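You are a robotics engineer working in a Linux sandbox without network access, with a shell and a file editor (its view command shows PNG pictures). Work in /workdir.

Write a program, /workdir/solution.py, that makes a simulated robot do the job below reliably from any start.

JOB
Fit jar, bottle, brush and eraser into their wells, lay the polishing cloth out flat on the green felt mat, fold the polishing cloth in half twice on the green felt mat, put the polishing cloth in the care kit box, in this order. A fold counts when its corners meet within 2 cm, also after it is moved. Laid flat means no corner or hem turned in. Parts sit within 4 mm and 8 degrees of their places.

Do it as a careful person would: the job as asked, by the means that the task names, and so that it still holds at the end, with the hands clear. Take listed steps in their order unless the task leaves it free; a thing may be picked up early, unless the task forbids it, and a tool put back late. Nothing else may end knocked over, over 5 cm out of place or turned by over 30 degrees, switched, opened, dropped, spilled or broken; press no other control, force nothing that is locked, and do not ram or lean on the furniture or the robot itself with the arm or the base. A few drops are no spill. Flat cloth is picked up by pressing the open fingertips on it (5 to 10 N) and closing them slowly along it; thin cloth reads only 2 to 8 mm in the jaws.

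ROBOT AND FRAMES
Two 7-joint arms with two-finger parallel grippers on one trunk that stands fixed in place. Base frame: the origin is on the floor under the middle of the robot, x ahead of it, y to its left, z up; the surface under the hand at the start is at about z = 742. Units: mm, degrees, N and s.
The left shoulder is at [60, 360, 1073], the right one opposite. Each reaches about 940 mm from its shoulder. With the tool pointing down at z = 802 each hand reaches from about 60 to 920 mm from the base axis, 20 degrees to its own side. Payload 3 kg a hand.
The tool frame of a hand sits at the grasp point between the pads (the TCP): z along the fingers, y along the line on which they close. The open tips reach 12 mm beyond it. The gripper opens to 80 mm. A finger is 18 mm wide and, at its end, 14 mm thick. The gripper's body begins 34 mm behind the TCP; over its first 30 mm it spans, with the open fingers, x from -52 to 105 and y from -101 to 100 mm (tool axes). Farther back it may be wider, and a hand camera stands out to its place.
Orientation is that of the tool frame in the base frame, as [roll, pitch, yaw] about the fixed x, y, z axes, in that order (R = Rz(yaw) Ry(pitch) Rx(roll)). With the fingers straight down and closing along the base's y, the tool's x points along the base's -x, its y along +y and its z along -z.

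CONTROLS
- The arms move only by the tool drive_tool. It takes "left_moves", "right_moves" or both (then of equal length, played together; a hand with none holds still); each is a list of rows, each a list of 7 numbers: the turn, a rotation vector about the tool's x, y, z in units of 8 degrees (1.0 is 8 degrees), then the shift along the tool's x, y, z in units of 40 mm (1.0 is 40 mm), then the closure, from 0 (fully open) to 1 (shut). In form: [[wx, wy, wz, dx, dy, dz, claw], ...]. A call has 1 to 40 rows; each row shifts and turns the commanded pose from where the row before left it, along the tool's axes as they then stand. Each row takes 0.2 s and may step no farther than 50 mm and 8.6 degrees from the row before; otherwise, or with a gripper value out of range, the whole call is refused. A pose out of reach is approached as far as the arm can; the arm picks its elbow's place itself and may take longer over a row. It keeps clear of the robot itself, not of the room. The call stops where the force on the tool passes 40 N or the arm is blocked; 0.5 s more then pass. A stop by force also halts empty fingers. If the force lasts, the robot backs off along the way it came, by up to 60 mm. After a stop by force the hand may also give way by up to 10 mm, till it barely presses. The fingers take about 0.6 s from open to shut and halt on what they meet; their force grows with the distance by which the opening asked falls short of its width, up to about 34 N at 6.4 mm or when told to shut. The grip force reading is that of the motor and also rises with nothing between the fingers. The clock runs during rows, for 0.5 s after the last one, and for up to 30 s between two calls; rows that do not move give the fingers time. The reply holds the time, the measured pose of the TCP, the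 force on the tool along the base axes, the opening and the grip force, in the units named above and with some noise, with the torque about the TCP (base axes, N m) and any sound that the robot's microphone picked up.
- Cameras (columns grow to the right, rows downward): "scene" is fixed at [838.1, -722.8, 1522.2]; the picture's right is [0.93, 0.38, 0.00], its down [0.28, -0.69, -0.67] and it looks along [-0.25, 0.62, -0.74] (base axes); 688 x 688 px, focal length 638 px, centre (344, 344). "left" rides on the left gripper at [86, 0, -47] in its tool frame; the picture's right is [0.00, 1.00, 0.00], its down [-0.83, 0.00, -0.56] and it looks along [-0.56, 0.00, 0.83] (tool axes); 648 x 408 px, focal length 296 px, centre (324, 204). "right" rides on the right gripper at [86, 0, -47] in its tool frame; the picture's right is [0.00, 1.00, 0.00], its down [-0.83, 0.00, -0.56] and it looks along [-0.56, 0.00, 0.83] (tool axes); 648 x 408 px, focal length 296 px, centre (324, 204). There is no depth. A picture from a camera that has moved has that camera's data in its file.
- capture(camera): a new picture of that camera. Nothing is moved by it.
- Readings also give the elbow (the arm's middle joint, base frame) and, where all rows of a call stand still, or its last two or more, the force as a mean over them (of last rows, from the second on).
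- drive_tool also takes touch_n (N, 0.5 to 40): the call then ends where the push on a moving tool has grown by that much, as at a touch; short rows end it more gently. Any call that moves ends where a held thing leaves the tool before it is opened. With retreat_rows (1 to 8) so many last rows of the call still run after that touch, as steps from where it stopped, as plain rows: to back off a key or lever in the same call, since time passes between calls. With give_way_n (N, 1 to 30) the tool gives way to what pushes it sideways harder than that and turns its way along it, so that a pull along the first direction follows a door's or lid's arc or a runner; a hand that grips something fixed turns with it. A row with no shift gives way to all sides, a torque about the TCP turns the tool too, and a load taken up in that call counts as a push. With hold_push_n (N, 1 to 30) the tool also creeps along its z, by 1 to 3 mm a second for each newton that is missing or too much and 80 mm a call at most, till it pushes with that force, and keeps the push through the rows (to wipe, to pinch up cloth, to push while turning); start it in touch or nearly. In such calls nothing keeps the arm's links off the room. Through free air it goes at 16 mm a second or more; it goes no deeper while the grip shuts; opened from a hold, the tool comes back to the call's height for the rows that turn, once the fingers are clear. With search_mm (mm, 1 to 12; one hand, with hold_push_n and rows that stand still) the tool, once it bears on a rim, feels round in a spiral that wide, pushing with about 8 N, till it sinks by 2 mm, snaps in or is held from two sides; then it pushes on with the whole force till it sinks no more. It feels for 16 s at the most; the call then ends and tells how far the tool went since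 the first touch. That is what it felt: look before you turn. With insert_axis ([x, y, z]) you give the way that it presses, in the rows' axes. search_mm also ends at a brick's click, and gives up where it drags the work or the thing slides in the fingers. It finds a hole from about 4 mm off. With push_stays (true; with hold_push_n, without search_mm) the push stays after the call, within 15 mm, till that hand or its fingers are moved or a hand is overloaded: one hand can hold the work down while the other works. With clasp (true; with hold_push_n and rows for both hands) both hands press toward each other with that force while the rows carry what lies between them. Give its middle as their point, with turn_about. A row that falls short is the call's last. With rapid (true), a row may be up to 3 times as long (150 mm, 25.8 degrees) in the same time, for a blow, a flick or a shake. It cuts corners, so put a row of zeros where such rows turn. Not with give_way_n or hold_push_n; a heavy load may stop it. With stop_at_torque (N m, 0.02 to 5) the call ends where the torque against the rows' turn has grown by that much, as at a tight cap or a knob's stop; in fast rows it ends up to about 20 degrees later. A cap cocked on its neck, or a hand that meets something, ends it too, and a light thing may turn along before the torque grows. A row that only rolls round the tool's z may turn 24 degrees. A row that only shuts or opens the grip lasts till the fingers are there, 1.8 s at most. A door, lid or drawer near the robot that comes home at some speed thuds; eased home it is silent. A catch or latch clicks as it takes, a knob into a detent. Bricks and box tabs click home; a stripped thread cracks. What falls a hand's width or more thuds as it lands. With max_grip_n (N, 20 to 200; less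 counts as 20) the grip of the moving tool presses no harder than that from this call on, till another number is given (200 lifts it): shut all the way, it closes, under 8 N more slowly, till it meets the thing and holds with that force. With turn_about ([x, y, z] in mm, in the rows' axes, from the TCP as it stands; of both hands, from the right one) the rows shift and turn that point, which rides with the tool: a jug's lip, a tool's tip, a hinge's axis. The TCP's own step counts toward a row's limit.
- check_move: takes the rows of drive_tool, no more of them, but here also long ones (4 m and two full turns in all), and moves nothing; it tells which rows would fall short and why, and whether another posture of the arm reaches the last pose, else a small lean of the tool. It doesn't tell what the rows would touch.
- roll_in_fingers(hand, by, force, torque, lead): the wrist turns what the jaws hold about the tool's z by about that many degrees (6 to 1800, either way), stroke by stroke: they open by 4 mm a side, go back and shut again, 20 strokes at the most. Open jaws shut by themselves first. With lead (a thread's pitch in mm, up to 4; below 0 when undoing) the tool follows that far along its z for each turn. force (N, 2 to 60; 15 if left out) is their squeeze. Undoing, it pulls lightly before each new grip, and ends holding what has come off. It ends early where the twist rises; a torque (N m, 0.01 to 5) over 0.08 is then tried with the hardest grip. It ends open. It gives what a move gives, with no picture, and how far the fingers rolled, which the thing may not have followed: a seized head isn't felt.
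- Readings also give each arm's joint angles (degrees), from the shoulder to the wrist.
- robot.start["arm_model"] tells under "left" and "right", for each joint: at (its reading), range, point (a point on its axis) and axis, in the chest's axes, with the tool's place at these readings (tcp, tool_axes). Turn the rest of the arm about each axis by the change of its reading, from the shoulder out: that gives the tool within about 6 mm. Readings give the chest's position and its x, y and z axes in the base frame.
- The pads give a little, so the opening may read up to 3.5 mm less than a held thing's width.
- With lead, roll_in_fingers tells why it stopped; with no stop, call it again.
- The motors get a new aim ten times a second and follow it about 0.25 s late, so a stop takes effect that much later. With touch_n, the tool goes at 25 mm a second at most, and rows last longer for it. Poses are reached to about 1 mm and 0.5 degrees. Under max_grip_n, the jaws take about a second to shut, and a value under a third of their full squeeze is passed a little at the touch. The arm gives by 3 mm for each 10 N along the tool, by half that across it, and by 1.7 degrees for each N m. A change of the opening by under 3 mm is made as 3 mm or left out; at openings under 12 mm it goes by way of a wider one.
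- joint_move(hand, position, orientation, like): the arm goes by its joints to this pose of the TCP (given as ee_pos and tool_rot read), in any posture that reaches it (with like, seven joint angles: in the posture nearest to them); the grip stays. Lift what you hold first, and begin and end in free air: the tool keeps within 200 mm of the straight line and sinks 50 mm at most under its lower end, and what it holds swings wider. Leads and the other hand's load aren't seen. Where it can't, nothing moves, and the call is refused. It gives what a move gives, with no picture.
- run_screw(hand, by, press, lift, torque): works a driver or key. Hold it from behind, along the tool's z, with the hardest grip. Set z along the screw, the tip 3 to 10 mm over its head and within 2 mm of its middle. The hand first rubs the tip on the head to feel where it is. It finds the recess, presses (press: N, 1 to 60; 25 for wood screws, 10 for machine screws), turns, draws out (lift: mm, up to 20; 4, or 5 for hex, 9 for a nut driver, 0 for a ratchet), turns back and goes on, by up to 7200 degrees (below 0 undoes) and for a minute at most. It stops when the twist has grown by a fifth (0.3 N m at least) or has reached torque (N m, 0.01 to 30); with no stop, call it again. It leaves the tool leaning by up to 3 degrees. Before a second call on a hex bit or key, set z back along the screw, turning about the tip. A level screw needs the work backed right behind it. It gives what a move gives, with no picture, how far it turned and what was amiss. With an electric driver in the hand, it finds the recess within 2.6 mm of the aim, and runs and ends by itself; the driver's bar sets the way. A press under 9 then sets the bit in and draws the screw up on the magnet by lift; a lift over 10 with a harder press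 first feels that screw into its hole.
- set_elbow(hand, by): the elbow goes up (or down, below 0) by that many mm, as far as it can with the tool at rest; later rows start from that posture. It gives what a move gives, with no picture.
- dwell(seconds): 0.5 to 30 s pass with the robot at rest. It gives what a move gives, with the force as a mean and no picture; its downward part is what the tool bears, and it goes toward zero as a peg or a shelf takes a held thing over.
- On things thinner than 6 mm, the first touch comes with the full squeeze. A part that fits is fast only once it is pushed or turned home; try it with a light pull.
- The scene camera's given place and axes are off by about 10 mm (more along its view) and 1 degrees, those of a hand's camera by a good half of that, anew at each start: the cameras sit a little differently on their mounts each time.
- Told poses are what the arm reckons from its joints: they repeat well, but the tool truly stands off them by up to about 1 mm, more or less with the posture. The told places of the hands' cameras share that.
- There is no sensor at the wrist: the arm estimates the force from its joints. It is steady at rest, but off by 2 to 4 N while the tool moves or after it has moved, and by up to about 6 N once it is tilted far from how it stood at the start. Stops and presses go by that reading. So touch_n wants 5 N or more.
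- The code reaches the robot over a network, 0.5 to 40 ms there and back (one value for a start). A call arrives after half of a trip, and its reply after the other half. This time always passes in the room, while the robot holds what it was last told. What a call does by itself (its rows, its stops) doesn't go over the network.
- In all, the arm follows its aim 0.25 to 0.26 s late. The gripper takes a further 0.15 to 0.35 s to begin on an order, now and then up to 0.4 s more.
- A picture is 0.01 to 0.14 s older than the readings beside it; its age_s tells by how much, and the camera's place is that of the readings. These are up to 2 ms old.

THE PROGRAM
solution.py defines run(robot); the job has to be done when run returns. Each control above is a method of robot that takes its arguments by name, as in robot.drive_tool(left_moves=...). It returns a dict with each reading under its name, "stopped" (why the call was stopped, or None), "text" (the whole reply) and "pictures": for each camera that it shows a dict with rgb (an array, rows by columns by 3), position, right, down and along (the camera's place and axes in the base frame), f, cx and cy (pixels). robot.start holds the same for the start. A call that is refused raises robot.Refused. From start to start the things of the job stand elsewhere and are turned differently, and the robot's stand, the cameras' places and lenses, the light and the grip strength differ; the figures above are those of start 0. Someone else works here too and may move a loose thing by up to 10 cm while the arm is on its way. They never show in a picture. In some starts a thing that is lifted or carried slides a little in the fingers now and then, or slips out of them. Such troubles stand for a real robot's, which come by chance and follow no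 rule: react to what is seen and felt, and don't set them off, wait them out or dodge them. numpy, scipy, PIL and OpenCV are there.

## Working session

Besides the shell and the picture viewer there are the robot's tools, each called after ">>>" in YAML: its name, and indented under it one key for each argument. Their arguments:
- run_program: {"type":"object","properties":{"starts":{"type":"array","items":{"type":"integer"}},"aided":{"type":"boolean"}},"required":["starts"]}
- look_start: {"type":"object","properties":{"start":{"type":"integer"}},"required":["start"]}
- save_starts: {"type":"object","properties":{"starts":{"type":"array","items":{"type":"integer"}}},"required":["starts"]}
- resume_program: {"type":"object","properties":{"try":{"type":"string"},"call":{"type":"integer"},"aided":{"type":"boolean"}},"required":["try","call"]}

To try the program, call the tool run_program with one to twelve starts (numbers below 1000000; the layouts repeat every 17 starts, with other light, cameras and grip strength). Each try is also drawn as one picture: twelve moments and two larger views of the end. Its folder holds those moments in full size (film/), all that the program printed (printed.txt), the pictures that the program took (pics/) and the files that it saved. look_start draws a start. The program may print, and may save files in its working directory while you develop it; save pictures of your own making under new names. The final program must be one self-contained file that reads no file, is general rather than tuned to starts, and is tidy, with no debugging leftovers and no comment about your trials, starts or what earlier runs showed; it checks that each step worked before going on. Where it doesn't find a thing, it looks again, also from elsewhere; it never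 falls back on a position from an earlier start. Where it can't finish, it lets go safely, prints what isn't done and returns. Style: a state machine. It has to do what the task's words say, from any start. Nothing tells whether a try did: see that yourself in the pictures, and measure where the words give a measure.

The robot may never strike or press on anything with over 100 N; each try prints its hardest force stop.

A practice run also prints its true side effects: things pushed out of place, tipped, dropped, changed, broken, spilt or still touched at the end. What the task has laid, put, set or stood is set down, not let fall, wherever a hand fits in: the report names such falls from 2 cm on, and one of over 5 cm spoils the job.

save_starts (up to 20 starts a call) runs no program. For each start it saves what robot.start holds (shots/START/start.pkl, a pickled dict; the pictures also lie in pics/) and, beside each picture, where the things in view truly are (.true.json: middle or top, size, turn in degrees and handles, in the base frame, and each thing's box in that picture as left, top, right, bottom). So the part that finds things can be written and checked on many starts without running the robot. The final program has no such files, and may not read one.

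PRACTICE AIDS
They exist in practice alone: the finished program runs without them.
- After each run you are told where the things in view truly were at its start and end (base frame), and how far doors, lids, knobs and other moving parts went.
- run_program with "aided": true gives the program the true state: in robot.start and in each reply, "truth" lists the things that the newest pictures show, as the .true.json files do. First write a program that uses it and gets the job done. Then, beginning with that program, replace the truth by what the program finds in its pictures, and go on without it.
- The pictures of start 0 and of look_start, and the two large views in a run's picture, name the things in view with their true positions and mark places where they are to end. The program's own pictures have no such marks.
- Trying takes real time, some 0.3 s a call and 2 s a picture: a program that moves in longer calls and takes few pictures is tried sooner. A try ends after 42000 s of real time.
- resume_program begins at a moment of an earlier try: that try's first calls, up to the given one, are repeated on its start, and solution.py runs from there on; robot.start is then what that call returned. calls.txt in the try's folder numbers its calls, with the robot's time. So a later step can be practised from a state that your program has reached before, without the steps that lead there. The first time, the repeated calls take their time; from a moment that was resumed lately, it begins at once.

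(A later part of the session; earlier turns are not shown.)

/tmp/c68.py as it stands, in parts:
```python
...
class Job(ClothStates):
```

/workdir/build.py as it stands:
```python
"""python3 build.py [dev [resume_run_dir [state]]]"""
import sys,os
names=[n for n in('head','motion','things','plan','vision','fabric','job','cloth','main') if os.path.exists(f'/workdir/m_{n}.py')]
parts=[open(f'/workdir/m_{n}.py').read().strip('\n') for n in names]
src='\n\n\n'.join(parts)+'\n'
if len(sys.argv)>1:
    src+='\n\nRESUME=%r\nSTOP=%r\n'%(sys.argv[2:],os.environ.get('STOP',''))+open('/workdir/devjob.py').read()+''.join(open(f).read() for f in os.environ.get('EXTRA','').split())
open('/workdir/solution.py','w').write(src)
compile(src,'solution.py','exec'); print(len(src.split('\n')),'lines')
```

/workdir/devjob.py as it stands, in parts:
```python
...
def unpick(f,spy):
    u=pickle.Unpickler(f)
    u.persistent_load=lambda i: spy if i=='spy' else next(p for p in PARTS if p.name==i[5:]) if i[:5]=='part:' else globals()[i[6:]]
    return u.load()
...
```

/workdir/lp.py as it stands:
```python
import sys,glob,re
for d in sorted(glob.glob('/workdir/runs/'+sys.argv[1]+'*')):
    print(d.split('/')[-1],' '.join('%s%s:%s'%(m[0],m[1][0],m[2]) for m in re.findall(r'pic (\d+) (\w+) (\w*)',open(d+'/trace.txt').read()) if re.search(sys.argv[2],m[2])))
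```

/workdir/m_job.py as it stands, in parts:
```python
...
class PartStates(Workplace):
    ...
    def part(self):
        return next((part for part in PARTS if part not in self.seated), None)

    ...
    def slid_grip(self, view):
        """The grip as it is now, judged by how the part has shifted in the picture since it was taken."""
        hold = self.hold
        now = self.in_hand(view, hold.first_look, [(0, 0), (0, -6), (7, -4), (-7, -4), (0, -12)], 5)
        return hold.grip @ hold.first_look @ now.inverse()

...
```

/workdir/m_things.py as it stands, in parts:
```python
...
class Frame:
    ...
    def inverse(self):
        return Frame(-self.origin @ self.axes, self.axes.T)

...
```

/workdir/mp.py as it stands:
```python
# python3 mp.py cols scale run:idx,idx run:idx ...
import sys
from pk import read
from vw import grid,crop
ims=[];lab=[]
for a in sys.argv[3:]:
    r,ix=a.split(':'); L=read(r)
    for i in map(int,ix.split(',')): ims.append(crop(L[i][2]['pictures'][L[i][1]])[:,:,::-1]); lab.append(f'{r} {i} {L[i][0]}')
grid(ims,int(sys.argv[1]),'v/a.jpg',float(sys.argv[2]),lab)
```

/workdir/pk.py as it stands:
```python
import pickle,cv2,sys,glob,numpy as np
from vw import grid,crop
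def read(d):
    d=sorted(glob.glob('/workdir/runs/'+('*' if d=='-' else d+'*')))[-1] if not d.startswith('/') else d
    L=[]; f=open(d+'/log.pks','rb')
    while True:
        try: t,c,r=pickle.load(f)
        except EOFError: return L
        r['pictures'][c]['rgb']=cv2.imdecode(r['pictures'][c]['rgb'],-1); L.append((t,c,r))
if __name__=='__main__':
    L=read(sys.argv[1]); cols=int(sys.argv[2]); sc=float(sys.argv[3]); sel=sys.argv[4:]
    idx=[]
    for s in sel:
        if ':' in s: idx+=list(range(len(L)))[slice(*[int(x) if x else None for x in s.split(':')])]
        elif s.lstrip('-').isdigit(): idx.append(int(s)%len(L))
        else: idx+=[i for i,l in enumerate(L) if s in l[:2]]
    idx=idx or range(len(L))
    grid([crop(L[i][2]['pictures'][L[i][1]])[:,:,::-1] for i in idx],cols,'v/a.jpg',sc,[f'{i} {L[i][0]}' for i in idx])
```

View /workdir/v/a.jpg

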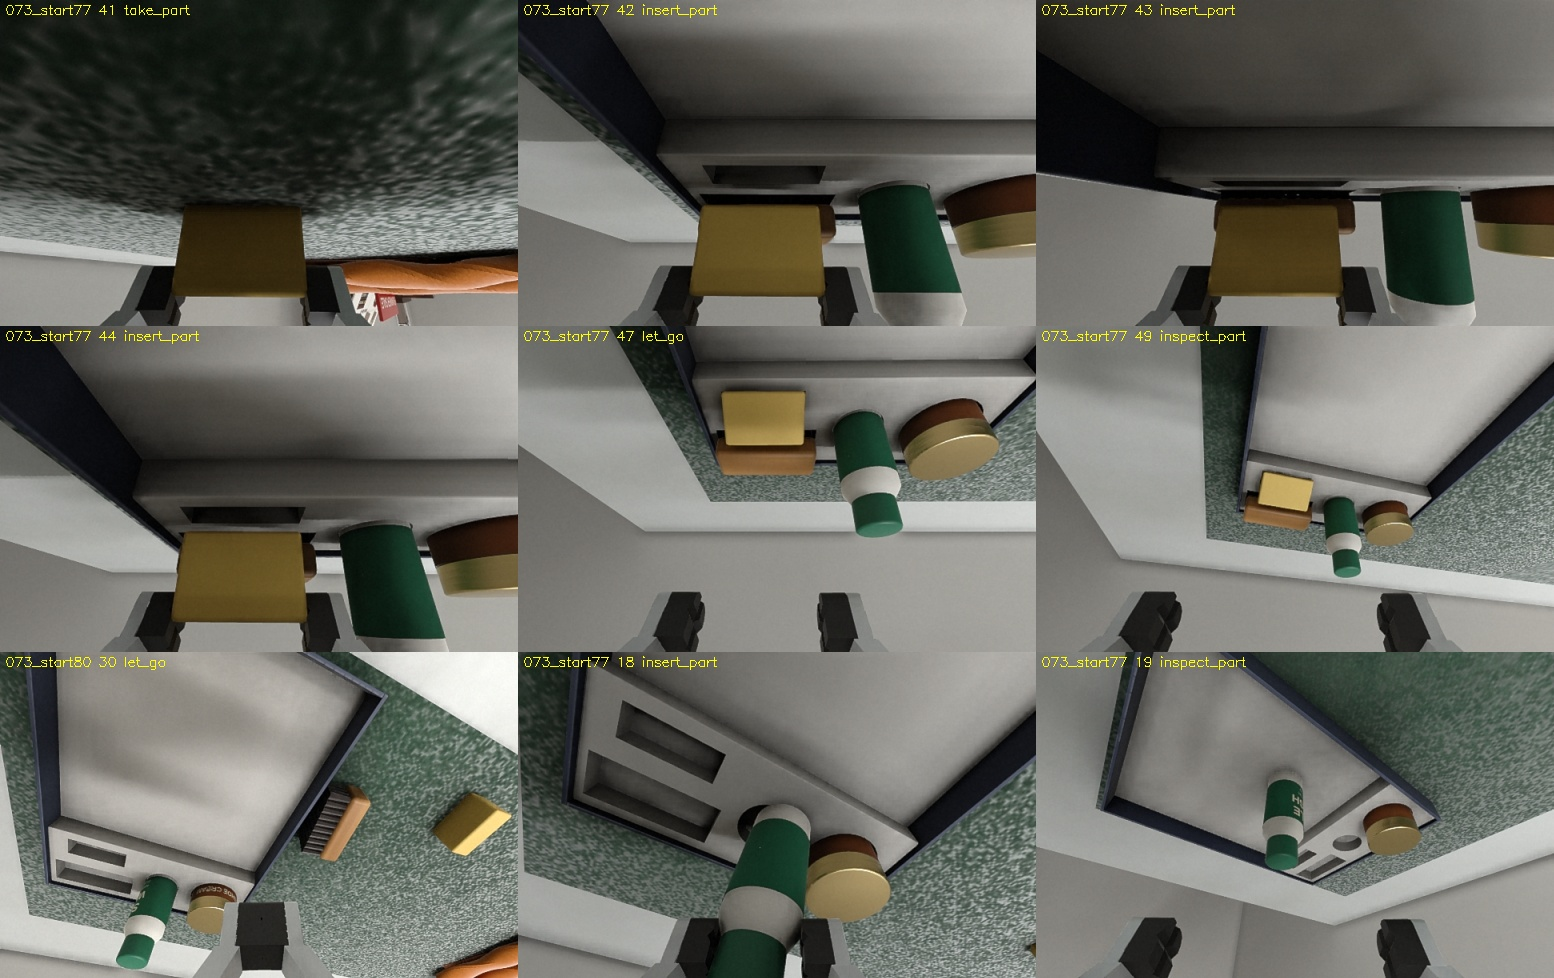

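```bash
cd /workdir && cat > t14.py <<'E'
from tl import *
np.set_printoptions(precision=1,suppress=True,linewidth=200)
D=unpick(open('/tmp/held.pkl','rb'),None)
K=Job.__new__(Job)
for i,(r,h,f,v,true) in enumerate(D):
    K.hold=h
    g=K.slid_grip(v); rel=h.grip@g.inverse(); slide=h.grip.axes.T@(rel(h.part.middle)-h.part.middle); rot=np.degrees(Rotation.from_matrix(rel.axes).magnitude())
    dt=v.truth[h.part.name]['tilt'] if h.part.name in v.truth else -1
    if np.linalg.norm(true)>1.8 or np.linalg.norm(slide)>1.5 or rot>1.5: print(i,r,h.part.name,h.misses,'true',true,'tilt',dt,'est',slide,'rot %.1f'%rot, 'first %.1f'%np.degrees(Rotation.from_matrix((h.grip@h.first_look).axes).magnitude()))
    for u in (v,f): u.__dict__.pop('colours',None)
E
python3 t14.py
```

```text
2 068_start37 brush 0 true [-0.  -0.2  1.8] tilt 3 est [-0.3  0.1  1.9] rot 2.0 first 0.6
3 068_start37 eraser 0 true [-0.2  0.1  0.1] tilt 0 est [ 1.6  0.  -2.1] rot 6.1 first 12.3
4 068_start37 eraser 1 true [ 0.6  0.3 -0.2] tilt 6 est [ 1.6  0.4 -2.8] rot 9.2 first 12.3
15 068_start39 brush 2 true [ 0.2  0.7 -0.3] tilt 5 est [-0.6  0.  -0.4] rot 1.7 first 0.9
16 068_start39 brush 3 true [-0.3  0.7  0.3] tilt 6 est [-0.8  0.1 -0.4] rot 1.7 first 0.9
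18 068_start39 eraser 0 true [-0.6 -0.5  0.3] tilt 0 est [ 0.4 -0.5  0.3] rot 4.3 first 4.7
26 068_start41 eraser 0 true [-0.3 -0.1 -0.7] tilt 1 est [ 1.7 -0.2 -0.6] rot 4.3 first 15.4
35 068_start43 eraser 0 true [-0.2  0.5  0.1] tilt 0 est [ 1.4  0.9 -0.7] rot 0.9 first 13.4
38 068_start44 eraser 0 true [-1.2 -0.7 -0.5] tilt 1 est [-1.6  0.2  0.4] rot 0.0 first 6.2
40 068_start45 bottle 0 true [ 0.5 -0.3 -0.5] tilt 0 est [ 1.4  0.1 -0.7] rot 0.4 first 3.3
41 068_start45 brush 0 true [ 0.1 -1.2  1.4] tilt 3 est [ 0.7 -0.1  1.9] rot 2.0 first 1.8
42 068_start45 eraser 0 true [-0.3  0.6 -0.2] tilt 0 est [-1.6 -0.2  0.9] rot 0.5 first 8.1
53 068_start47 brush 0 true [0.7 0.6 1. ] tilt 3 est [ 0.2 -1.   1.1] rot 2.2 first 0.3
60 069_start49 eraser 0 true [-0.  -0.8 -0.3] tilt 0 est [-1.8  0.5  2.6] rot 10.9 first 16.5
64 069_start50 eraser 0 true [ 0.2  0.2 -0.4] tilt 0 est [-1.6  0.1  3.4] rot 8.3 first 19.8
76 069_start53 eraser 0 true [-1.4  1.2 -0.1] tilt 0 est [-1.4 -0.4  0.2] rot 0.3 first 5.4
77 069_start54 jar 0 true [-1.8  0.8 13.3] tilt 0 est [-2.1  0.  13.7] rot 0.3 first 0.2
80 069_start54 brush 0 true [0.7 1.  1.7] tilt 4 est [0.6 0.2 1.3] rot 1.9 first 0.4
81 069_start54 eraser 0 true [-2.3 -0.6  2.5] tilt 1 est [-1.4 -0.2  3.3] rot 1.8 first 6.6
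84 069_start56 bottle 0 true [-0.3  0.7  0.7] tilt 1 est [ 1.3  0.4 -0.9] rot 0.9 first 1.8
85 069_start56 brush 0 true [-0.1 -0.3  0.1] tilt 9 est [10.5  0.3  1.4] rot 5.6 first 1.4
86 069_start56 brush 1 true [-0.7 -0.7 -0.3] tilt 10 est [ 0.9 -0.6 -1.6] rot 1.0 first 1.4
87 069_start56 brush 2 true [-0.5 -0.1 -0.5] tilt 8 est [-0.3 -0.4 -1.3] rot 2.6 first 1.4
88 069_start56 brush 3 true [-0.7 -0.5 -0.1] tilt 8 est [ 0.1 -0.4 -2.5] rot 4.0 first 1.4
89 069_start56 brush 4 true [-0.7 -0.6 -0.4] tilt 8 est [ 0.7 -0.6 -1.7] rot 2.1 first 1.4
90 069_start56 brush 5 true [-0.8 -0.2  0.3] tilt 8 est [-0.1 -0.6 -1.6] rot 2.5 first 1.4
91 069_start56 brush 6 true [-0.6 -0.4 -0.2] tilt 7 est [ 7.1  0.3 -1.6] rot 6.0 first 1.4
92 069_start56 brush 7 true [-0.3 -0.2  0.1] tilt 8 est [ 0.3 -0.4 -2.3] rot 2.3 first 1.4
93 069_start56 eraser 0 true [1.6 0.8 0.4] tilt 0 est [-3.3 -1.1  3.4] rot 0.8 first 6.6
94 069_start56 eraser 1 true [0.8 1.2 0.4] tilt 1 est [-1.1  0.   1.1] rot 8.2 first 6.6
95 069_start56 eraser 2 true [1.  0.6 0.2] tilt 8 est [-2.9 -1.3  3.5] rot 0.7 first 6.6
96 069_start56 eraser 3 true [1.2 0.9 0.2] tilt 1 est [-3.4 -2.   4.1] rot 7.8 first 6.6
97 069_start56 eraser 4 true [ 0.7  0.8 -0.1] tilt 9 est [-1.5 -0.4  1.8] rot 8.7 first 6.6
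99 069_start57 bottle 0 true [-0.3 -0.9  3.7] tilt 0 est [-0.8 -0.5  3.7] rot 0.1 first 1.1
101 069_start57 eraser 0 true [-0.2 -0.2 -0.6] tilt 0 est [-1.9 -0.1  0.1] rot 0.5 first 10.2
103 069_start58 bottle 0 true [-0.2 -0.5  0.2] tilt 0 est [-1.2 -0.   1.5] rot 0.7 first 1.4
105 069_start58 eraser 0 true [ 0.3  0.7 -0.3] tilt 0 est [ 0.1 -0.3 -1.7] rot 8.6 first 18.4
117 070_start61 eraser 0 true [-0.2 -0.1 -0.1] tilt 0 est [-1.5  0.6  0.8] rot 0.5 first 6.9
119 070_start62 bottle 0 true [ 0.5 -0.3  5.2] tilt 0 est [ 0.  -0.3  5.1] rot 0.3 first 1.8
120 070_start62 brush 0 true [ 0.  -0.2  1.6] tilt 4 est [-0.2 -0.3  2. ] rot 1.8 first 0.3
121 070_start62 eraser 0 true [ 0.7  0.2 -0.3] tilt 0 est [-1.5  0.3  0.3] rot 0.6 first 7.6
124 070_start63 brush 0 true [-0.1  0.5 -0.1] tilt 1 est [ 1.1  0.8 -0.8] rot 0.0 first 0.2
131 070_start65 bottle 0 true [-0.5  0.4  0.6] tilt 0 est [-1.   0.3  1.7] rot 0.2 first 1.2
132 070_start65 brush 0 true [0.6 0.7 0.1] tilt 0 est [ 1.4  0.6 -1.3] rot 0.6 first 0.5
133 070_start65 eraser 0 true [ 0.  -0.1 -0.1] tilt 0 est [-2.  -0.   1.7] rot 0.7 first 6.0
138 070_start66 eraser 0 true [ 0.7 -0.6 -0.3] tilt 1 est [-3.5  0.2  4.1] rot 9.9 first 10.5
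142 070_start67 eraser 0 true [ 0.3  0.1 -0.4] tilt 0 est [ 0.4 -0.2 -0. ] rot 2.1 first 16.8
145 070_start68 bottle 0 true [-0.4 -1.1  2.3] tilt 0 est [0.1 0.2 2.3] rot 0.0 first 1.0
146 070_start68 bottle 1 true [-0.4 -0.6  1.7] tilt 0 est [-0.2  0.2  2.9] rot 0.4 first 1.0
147 070_start68 brush 0 true [0.7 0.3 1.8] tilt 4 est [-0.9  0.5  2.2] rot 2.1 first 0.2
152 070_start69 eraser 0 true [-1.1  0.5  1.9] tilt 1 est [-1.7 -0.1  2.7] rot 1.6 first 6.3
153 070_start69 eraser 1 true [-0.8  0.2  1.9] tilt 1 est [-1.4 -0.2  3. ] rot 2.0 first 6.3
154 070_start69 eraser 2 true [-1.4  1.1  1.9] tilt 1 est [-1.8  0.1  2.7] rot 1.8 first 6.3
155 070_start69 eraser 3 true [-1.4  0.6  2.1] tilt 1 est [-1.3 -0.   3.1] rot 2.1 first 6.3
160 070_start70 eraser 0 true [-1.1 -2.3 -0.3] tilt 1 est [-1.7  0.3 -0. ] rot 0.2 first 6.1
164 070_start71 eraser 0 true [ 0.3 -0.2  0.1] tilt 0 est [ 0.1 -0.7 -1.9] rot 9.5 first 16.7
171 073_start73 brush 0 true [-0.3  0.1  0.6] tilt 9 est [-1.4  0.   0.3] rot 1.9 first 1.1
172 073_start73 brush 1 true [-0.2 -0.2  0.7] tilt 8 est [-0.  -0.1 -1.2] rot 2.3 first 1.1
173 073_start73 brush 2 true [ 0.2  0.3 -0.2] tilt 7 est [-0.9  0.2 -0.8] rot 2.8 first 1.1
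174 073_start73 brush 3 true [ 0.7  0.5 -0.1] tilt 6 est [-0.6 -0.1 -0.4] rot 2.5 first 1.1
175 073_start73 brush 4 true [ 0.   0.9 -0.4] tilt 6 est [ 0.3  0.3 -0.8] rot 1.6 first 1.1
179 073_start74 brush 0 true [ 0.5 -0.1 -0.2] tilt 0 est [-1.3  0.7  0.2] rot 0.9 first 0.8
180 073_start74 eraser 0 true [ 0.4 -0.5  0.2] tilt 0 est [-2.  -0.   5.8] rot 8.5 first 0.5
184 073_start75 eraser 0 true [-0.3 -0.9  0.5] tilt 0 est [0.2 0.2 2.9] rot 0.9 first 16.5
188 073_start76 eraser 0 true [ 0.5 -0.5  0.8] tilt 0 est [ 1.1 -1.5 -2.4] rot 11.8 first 16.5
189 073_start76 eraser 1 true [ 0.4 -0.3 -0.1] tilt 11 est [ 1.3  1.5 -3.2] rot 14.2 first 16.5
191 073_start77 bottle 0 true [ 1.5  3.  14.6] tilt 9 est [ 4.6 -1.2 11.5] rot 1.4 first 2.0
193 073_start77 brush 0 true [ 1.4  1.1 -0.4] tilt 3 est [ 1.3  0.7 -0.6] rot 0.2 first 1.4
194 073_start77 eraser 0 true [ 0.3 -0.2  0.8] tilt 0 est [2.  1.1 0.2] rot 16.1 first 1.8
195 073_start77 eraser 1 true [-0.7 -0.3  0.5] tilt 16 est [-3.5 -2.7  3.6] rot 2.4 first 1.8
196 073_start77 eraser 2 true [-0.3 -0.2  1. ] tilt 0 est [ 5.6  1.3 -1.3] rot 15.4 first 1.8
198 073_start77 eraser 4 true [-0.7  0.3  0.5] tilt 0 est [-5.  -2.5  5.4] rot 1.2 first 1.8
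202 073_start78 eraser 0 true [ 1.6 -0.1  0.3] tilt 0 est [-2.2  0.3  2.9] rot 10.1 first 20.5
209 073_start80 eraser 0 true [ 1.6 -0.9  1.3] tilt 0 est [-2.4  0.3  4.6] rot 14.3 first 18.1
213 073_start81 eraser 0 true [ 0.3 -0.8  0.2] tilt 0 est [ 1.1 -0.6  1.8] rot 2.4 first 0.2
217 073_start82 eraser 0 true [ 0.7 -0.1 -0.4] tilt 0 est [ 1.9 -0.3 -0.3] rot 7.0 first 16.5
218 073_start82 eraser 1 true [0.5 1.  0.1] tilt 1 est [ 0.3  0.  -0.2] rot 3.0 first 16.5
222 073_start83 eraser 0 true [ 0.3  0.1 -0.7] tilt 0 est [0.4 0.4 0.6] rot 5.4 first 3.3
224 073_start84 bottle 0 true [ 0.5 -0.1  2.2] tilt 0 est [0.8 0.1 2.3] rot 0.2 first 2.1
225 073_start84 eraser 0 true [-0.   1.4 -0.3] tilt 0 est [ 1.5  0.3 -0.3] rot 2.4 first 13.1
```

```bash
cd /workdir && for r in 073_start73 069_start56; do sed -n '/^== take_part brush/,/^== take_part eraser/p' runs/$r/trace.txt | cut -c1-170 | sed 's/stopped in row.*(right hand)/STOP/; s/real [0-9]* //' | grep -v "cpu\|truth [^p]\|truth polishing" | head -24;  python3 lp.py $r "take|insert" | cut -c1-600; done; python3 mp.py 3 0.8 073_start73:20,21,22,23 069_start56:22,23
```

```text
== take_part brush (after call 63)
#64 t=81.2 n=1   | r [755.6, -261.8, 889.5] [-179.8, 10.0, -150.1] F[-2.8, -1.8, -0.7] o40.6 g0
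#65 t=83.5 n=9   | r [494.3, -64.8, 891.6] [179.9, 0.2, -92.5] F[-0.2, -0.9, 0.9] o49.4 g0
#66 pic 20 right take_part
#67 t=84.8 n=4   | r [494.9, -64.8, 811.2] [179.9, 0.2, -92.5] F[0.2, -0.9, -0.4] o49.4 g0
#68 pic 21 right take_part
#69 t=85.6 n=1   | r [494.4, -66.1, 802.0] [179.9, 0.2, -92.1] F[-0.9, -1.7, -0.3] o49.4 g0
#70 t=87.3 n=6 {'touch_n': 10}  | r [494.9, -66.0, 775.9] [179.9, 0.3, -92.1] F[-0.7, -0.3, -0.7] o49.4 g0
#71 t=89.0 n=1 {'max_grip_n': 30}  | r [494.9, -65.9, 775.9] [179.9, 0.2, -92.1] F[-0.9, -0.2, -0.7] o27.8 g26
#72 pic 22 right take_part
== carry_part brush (after call 72)
#73 t=94.2 n=23   | r [772.4, -339.3, 812.5] [-180.0, 0.3, -90.2] F[-1.1, -0.2, -0.3] o27.8 g25
== insert_part brush (after call 73)
#74 pic 23 right insert_part
     truth polish brush [774, -326, 796]
#75 t=95.5 n=3   | r [772.9, -340.2, 802.7] [179.9, 0.3, -90.2] F[-0.4, 0.4, 1.2] o27.8 g24
#76 t=96.4 n=2   | r [772.8, -341.9, 802.8] [-180.0, 0.3, -90.3] F[-1.4, -0.7, 0.8] o27.8 g25
#77 t=97.3 n=2   | r [772.8, -340.1, 802.7] [179.9, 0.3, -90.2] F[0.2, -0.5, -0.7] o27.8 g25
#78 t=98.2 n=2   | r [772.6, -341.6, 803.6] [179.9, 0.3, -90.2] F[0.1, 0.2, 0.0] o27.8 g24
#79 t=99.1 n=2   | r [773.4, -341.2, 803.4] [-179.8, -0.1, -90.2] F[0.2, -0.3, 1.5] o27.8 g25
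#80 t=100.0 n=2   | r [772.5, -340.6, 803.1] [-179.8, -0.1, -90.2] F[-0.7, -0.4, 0.1] o27.8 g25
#81 t=101.6 n=4 {'touch_n': 6} STOP: the force on the tool changed by as much as was asked; the commanded pose now lies on the row's line,
#82 t=102.7 n=3   | r [772.2, -341.1, 805.7] [179.5, 0.0, -90.2] F[-1.0, -0.3, -0.1] o27.8 g25
== insert_part brush (after call 82)
073_start73 10r:take_part 11r:take_part 12r:take_part 13r:insert_part 15r:take_part 16r:take_part 17r:take_part 18r:insert_part 20r:take_part 21r:take_part 22r:take_part 23r:insert_part 24r:insert_part 25r:insert_part 26r:insert_part 27r:insert_part 29r:take_part 30r:take_part 31r:take_part 32r:insert_part
== take_part brush (after call 63)
#64 t=80.1 n=1   | r [756.2, -264.1, 890.4] [180.0, 9.9, -149.7] F[-0.8, -1.5, -0.5] o40.2 g0
#65 t=82.4 n=9   | r [496.1, -64.3, 889.2] [-179.9, -0.1, -92.4] F[-0.4, 0.2, -0.1] o50.2 g0
#66 pic 20 right take_part
#67 t=83.8 n=4   | r [496.0, -64.3, 809.3] [-179.9, -0.1, -92.4] F[0.3, 0.0, -0.8] o50.2 g0
#68 pic 21 right take_part
#69 t=84.6 n=1   | r [496.6, -66.4, 798.5] [-180.0, -0.1, -92.4] F[0.1, -0.3, 0.2] o50.2 g0
#70 t=86.3 n=6 {'touch_n': 10}  | r [496.6, -65.8, 774.3] [-179.9, -0.1, -92.5] F[-0.6, 0.0, 1.0] o50.2 g0
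#71 t=87.2 n=2   | r [496.9, -66.7, 774.5] [-179.9, -0.1, -92.0] F[0.0, -1.0, 0.3] o50.2 g0
#72 t=88.2 n=2   | r [495.7, -66.6, 774.4] [-179.9, -0.1, -92.0] F[-0.2, -1.4, 2.0] o50.2 g0
#73 t=89.8 n=1 {'max_grip_n': 30}  | r [495.7, -66.6, 774.3] [-179.9, -0.1, -92.4] F[0.5, -0.7, 0.7] o27.8 g28
#74 pic 22 right take_part
== carry_part brush (after call 74)
#75 t=95.4 n=24   | r [773.9, -340.8, 810.4] [-179.8, 0.0, -90.1] F[0.2, -1.2, -0.7] o27.8 g29
== insert_part brush (after call 75)
#76 pic 23 right insert_part
     truth polish brush [775, -327, 796]
#77 t=96.7 n=3   | r [774.5, -328.6, 802.2] [-179.8, -5.5, -90.2] F[0.6, -0.6, 1.2] o27.8 g29
#78 t=97.7 n=2   | r [774.5, -328.5, 802.1] [-179.8, -5.5, -89.7] F[0.4, -0.2, 1.0] o27.8 g29
#79 t=98.6 n=2   | r [773.0, -329.3, 802.7] [-179.9, -5.9, -90.1] F[-0.5, 0.0, 0.7] o27.8 g29
#80 t=99.5 n=2   | r [774.2, -329.0, 802.3] [-179.9, -5.8, -90.1] F[-0.3, -0.5, 0.3] o27.8 g28
#81 t=100.6 n=4 {'touch_n': 6} STOP: the force on the tool changed by as much as was asked; the commanded pose now lies on the row's line,
#82 t=101.6 n=2   | r [773.7, -328.9, 805.3] [180.0, -5.6, -89.6] F[-0.5, -1.5, 0.2] o27.8 g29
== insert_part brush (after call 82)
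069_start56 10r:take_part 11r:take_part 12r:take_part 13r:insert_part 15r:take_part 16r:take_part 17r:take_part 18r:insert_part 20r:take_part 21r:take_part 22r:take_part 23r:insert_part 24r:insert_part 25r:insert_part 26r:insert_part 27r:insert_part 28r:insert_part 29r:insert_part 30r:insert_part 32r:take_part 33r:take_part 34r:take_part 35r:insert_part 36r:insert_part 37r:insert_part 38r:insert_part 39r:insert_part
```

View /workdir/v/a.jpg

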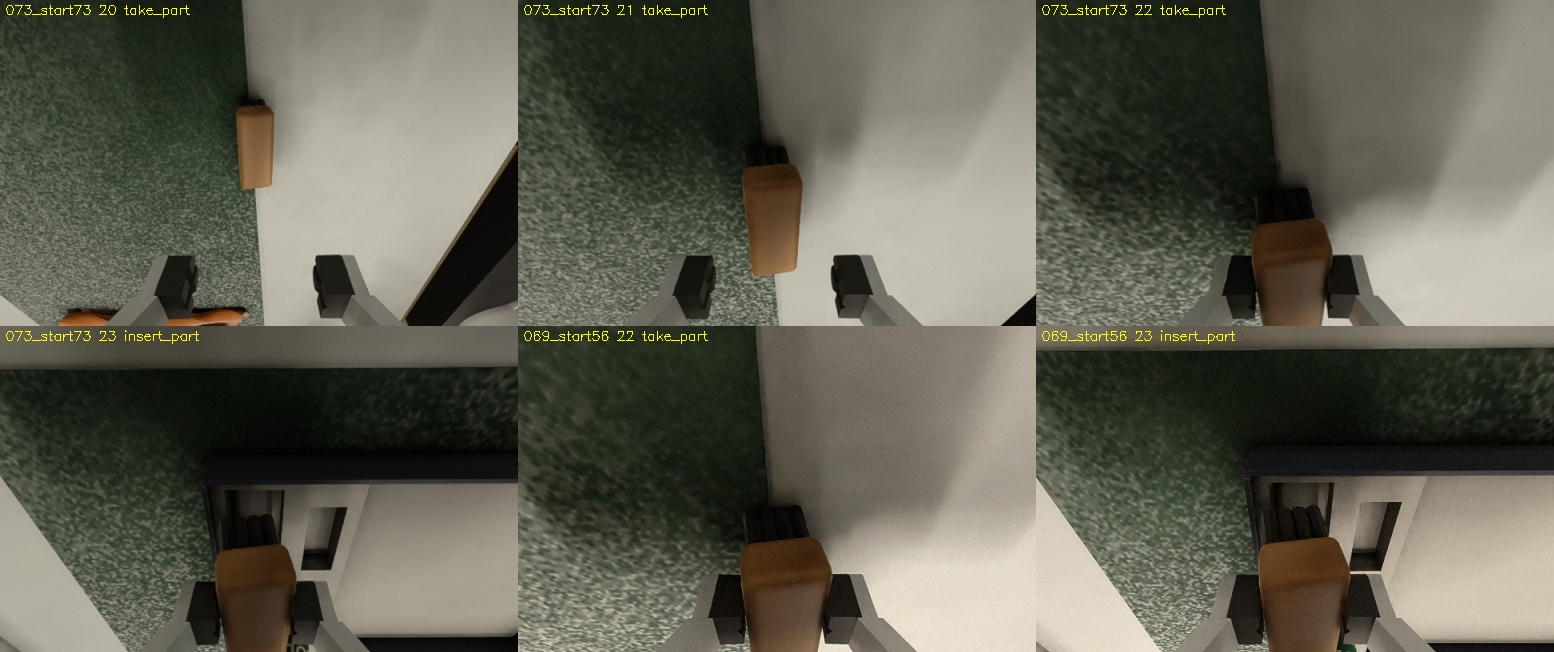

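```bash
cd /workdir && wc -l m_*.py devjob.py x3.py build.py && cat m_head.py m_motion.py
```

```text
  295 m_cloth.py
   97 m_fabric.py
   13 m_head.py
  346 m_job.py
   21 m_main.py
  181 m_motion.py
  175 m_plan.py
   86 m_things.py
  414 m_vision.py
   72 devjob.py
   37 x3.py
    9 build.py
 1746 total
import math
from collections import Counter
from copy import copy
from dataclasses import dataclass
from functools import cache, cached_property
from itertools import product

import cv2
import numpy as np
from scipy import ndimage
from scipy.optimize import least_squares
from scipy.spatial.transform import Rotation

# ---------------------------------------------------------------------------
# Poses and motion
#
# A pose is [x, y, z, yaw, pitch, roll]. All zero angles: fingers down, closing
# along the base's y, camera on the robot's side. Pitch swings the fingertips
# away from the camera, roll swings them to the left.
# ---------------------------------------------------------------------------

HANDS = ("left", "right")
FINGERS_DOWN = np.diag([-1.0, 1.0, -1.0])
FULL_OPENING = 80.0
TIP_LENGTH = 12.0
TRAVEL_Z = 890.0
UP = np.array([0.0, 0.0, 1.0])


def vec(*values):
    return np.array(values, float)


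PARK = {"left": vec(430, 420, 1000, 0, 0, 0), "right": vec(430, -440, 1000, 0, 0, 0)}


def unit(v):
    return v / (np.linalg.norm(v, axis=-1, keepdims=True) + 1e-9)


def heading(degrees):
    return vec(math.cos(math.radians(degrees)), math.sin(math.radians(degrees)))


def bearing(v):
    return math.degrees(math.atan2(v[1], v[0]))


def wrap(degrees, period=360.0):
    return (degrees + period / 2) % period - period / 2


def turned(yaw, pitch=0.0, roll=0.0):
    return Rotation.from_euler("ZYX", [yaw, -pitch, roll], degrees=True).as_matrix()


def tool_axes(pose):
    return turned(*pose[3:]) @ FINGERS_DOWN


def pose_from(position, axes, near_yaw):
    yaw, pitch, roll = Rotation.from_matrix(axes @ FINGERS_DOWN).as_euler("ZYX", degrees=True)
    return vec(*position, near_yaw + wrap(yaw - near_yaw), -pitch, roll)


def raised(pose, by):
    return pose + vec(0, 0, by, 0, 0, 0)


def at_height(pose, z):
    return raised(pose, z - pose[2])


class Arms:
    """Drives both arms through base-frame poses and keeps their last readings."""

    def __init__(self, robot):
        self.robot = robot
        self.reading = robot.start
        self.aim = {hand: np.zeros(6) for hand in HANDS}
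        self.aim = {hand: self.pose(hand) for hand in HANDS}
        self.gap = {hand: self.opening(hand) for hand in HANDS}

    def pose(self, hand):
        axes = Rotation.from_euler("xyz", self.reading[hand + "_tool_rot"], degrees=True).as_matrix()
        return pose_from(self.reading[hand + "_ee_pos"], axes, self.aim[hand][3])

    def opening(self, hand):
        return self.reading[hand + "_opening"]

    def force(self, hand):
        return np.array(self.reading[hand + "_force"], float)

    def rows(self, start, poses, gaps):
        rows = []
        for pose, gap in zip(poses, gaps):
            axes = tool_axes(start)
            turn = Rotation.from_matrix(axes.T @ tool_axes(pose)).as_rotvec(degrees=True) / 8
            shift = axes.T @ (pose[:3] - start[:3]) / 40
            rows.append([*turn.tolist(), *shift.tolist(), float(np.clip(1 - gap / FULL_OPENING, 0, 1))])
            start = pose
        return rows

    def play(self, paths, gaps=None, **options):
        """Runs one pose a row for each hand in paths. Returns why it stopped, or None."""
        count = len(next(iter(paths.values())))
        gaps = {hand: np.broadcast_to((gaps or {}).get(hand, self.gap[hand]), count) for hand in paths}
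        for first in range(0, count, 40):
            part = slice(first, first + 40)
            moves = {hand + "_moves": self.rows(self.aim[hand], paths[hand][part], gaps[hand][part])
                     for hand in paths}
            self.reading = self.robot.drive_tool(**moves, **options)
            stopped = self.reading["stopped"] or ("out of reach" in self.reading["text"] and "out of reach")
            for hand in paths:
                self.aim[hand] = np.array(paths[hand][part][-1], float)
                self.gap[hand] = float(gaps[hand][part][-1])
                if stopped or "hold_push_n" in options:
                    self.aim[hand] = self.pose(hand)
                    self.aim[hand][2] -= 0.3 * max(0.0, self.force(hand)[2])
            if stopped:
                return stopped
        return None

    def move(self, routes, step=45.0, turn=8.0, rest=1, gaps=None, **options):
        """Moves hands along straight legs, in step with each other; routes holds each hand's waypoints."""
        routes = {hand: np.vstack([self.aim[hand], route]) for hand, route in routes.items()}
        paths = {hand: [] for hand in routes}
        for leg in range(len(next(iter(routes.values()))) - 1):
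            changes = [route[leg + 1] - route[leg] for route in routes.values()]
            count = max(max(np.linalg.norm(c[:3]) / step, np.linalg.norm(c[3:]) / turn) for c in changes)
            count = math.ceil(count - 1e-6)
            for hand, route in routes.items():
                paths[hand] += list(np.linspace(route[leg], route[leg + 1], count + 1)[1:])
        for hand, path in paths.items():
            path += [routes[hand][-1]] * (rest if path else max(rest, 1))
        return self.play(paths, gaps, **options)

    def go(self, hand, *waypoints, gap=None, **options):
        return self.move({hand: waypoints}, gaps=None if gap is None else {hand: gap}, **options)

    def travel(self, targets, gaps=None, height=TRAVEL_Z):
        """Brings empty hands to their targets: up, across and down."""
        self.move({hand: [at_height(self.aim[hand], max(self.aim[hand][2], height))] for hand in targets}, step=35)
        for hand in targets:
            self.aim[hand] = self.pose(hand)
        above = {hand: [at_height(pose, max(pose[2], height))] for hand, pose in targets.items()}
        if self.move(above, gaps=gaps) and self.move(above, gaps=gaps):
            for hand, (pose,) in above.items():
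                if np.linalg.norm(self.pose(hand) - pose) > 25:
                    self.unwind(hand)
            self.move(above, gaps=gaps)
        if any(pose[2] < height for pose in targets.values()):
            self.move({hand: [pose] for hand, pose in targets.items()}, step=35)

    def unwind(self, hand):
        """Takes an arm that has run into its joints' ends back to the posture it began in."""
        self.go(hand, at_height(self.aim[hand], PARK[hand][2]))
        self.reading = self.robot.joint_move(hand=hand, position=PARK[hand][:3].tolist(), orientation=[180, 0, 180],
                                             like=self.robot.start[hand + "_joint angles"])
        self.aim[hand] = PARK[hand].copy()

    def set_gap(self, gaps, rows=1, **options):
        """Opens or shuts fingers evenly over so many rows, with the tools at rest."""
        ramps = {hand: np.linspace(min(self.opening(hand), FULL_OPENING), gap, rows + 1)[1:]
                 for hand, gap in gaps.items()}
        return self.play({hand: [self.aim[hand]] * rows for hand in gaps}, ramps, **options)

    def home_in(self, hand, pose, point=(0, 0, 0), tolerance=0.4, tries=5):
        """Corrects the aim until a point (tool frame) of the measured pose is over its place at pose."""
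        wanted = pose[:3] + tool_axes(pose) @ point
        for _ in range(tries):
            now = self.pose(hand)
            miss = vec(*(wanted - now[:3] - tool_axes(now) @ point), *(pose[3:] - now[3:]))
            if np.linalg.norm(miss[:2]) < tolerance and abs(miss[3]) < 0.4:
                break
            self.go(hand, self.aim[hand] + miss * vec(0.8, 0.8, 0.5, 0.8, 0.3, 0.3), rest=1)
        return np.linalg.norm(miss[:2])


SHOULDERS = {"left": vec(60, 360, 1073), "right": vec(60, -360, 1073)}
WRIST_REACH = 706.0
YAW_RANGE = {"left": (-195.0, 105.0), "right": (-105.0, 195.0)}


def reach_margin(hand, pose):
    """How far (mm) the wrist is from full stretch; negative too where the last joint runs out."""
    along = tool_axes(pose)[:, 2]
    outward = pose[:3] - 207 * along - SHOULDERS[hand]
    wrist = outward - 88 * unit(outward - along * (outward @ along))
    low, high = YAW_RANGE[hand]
    twist = pose[3] - bearing(outward)
    return min(WRIST_REACH - np.linalg.norm(wrist), 2 * (twist - low), 2 * (high - twist))
```

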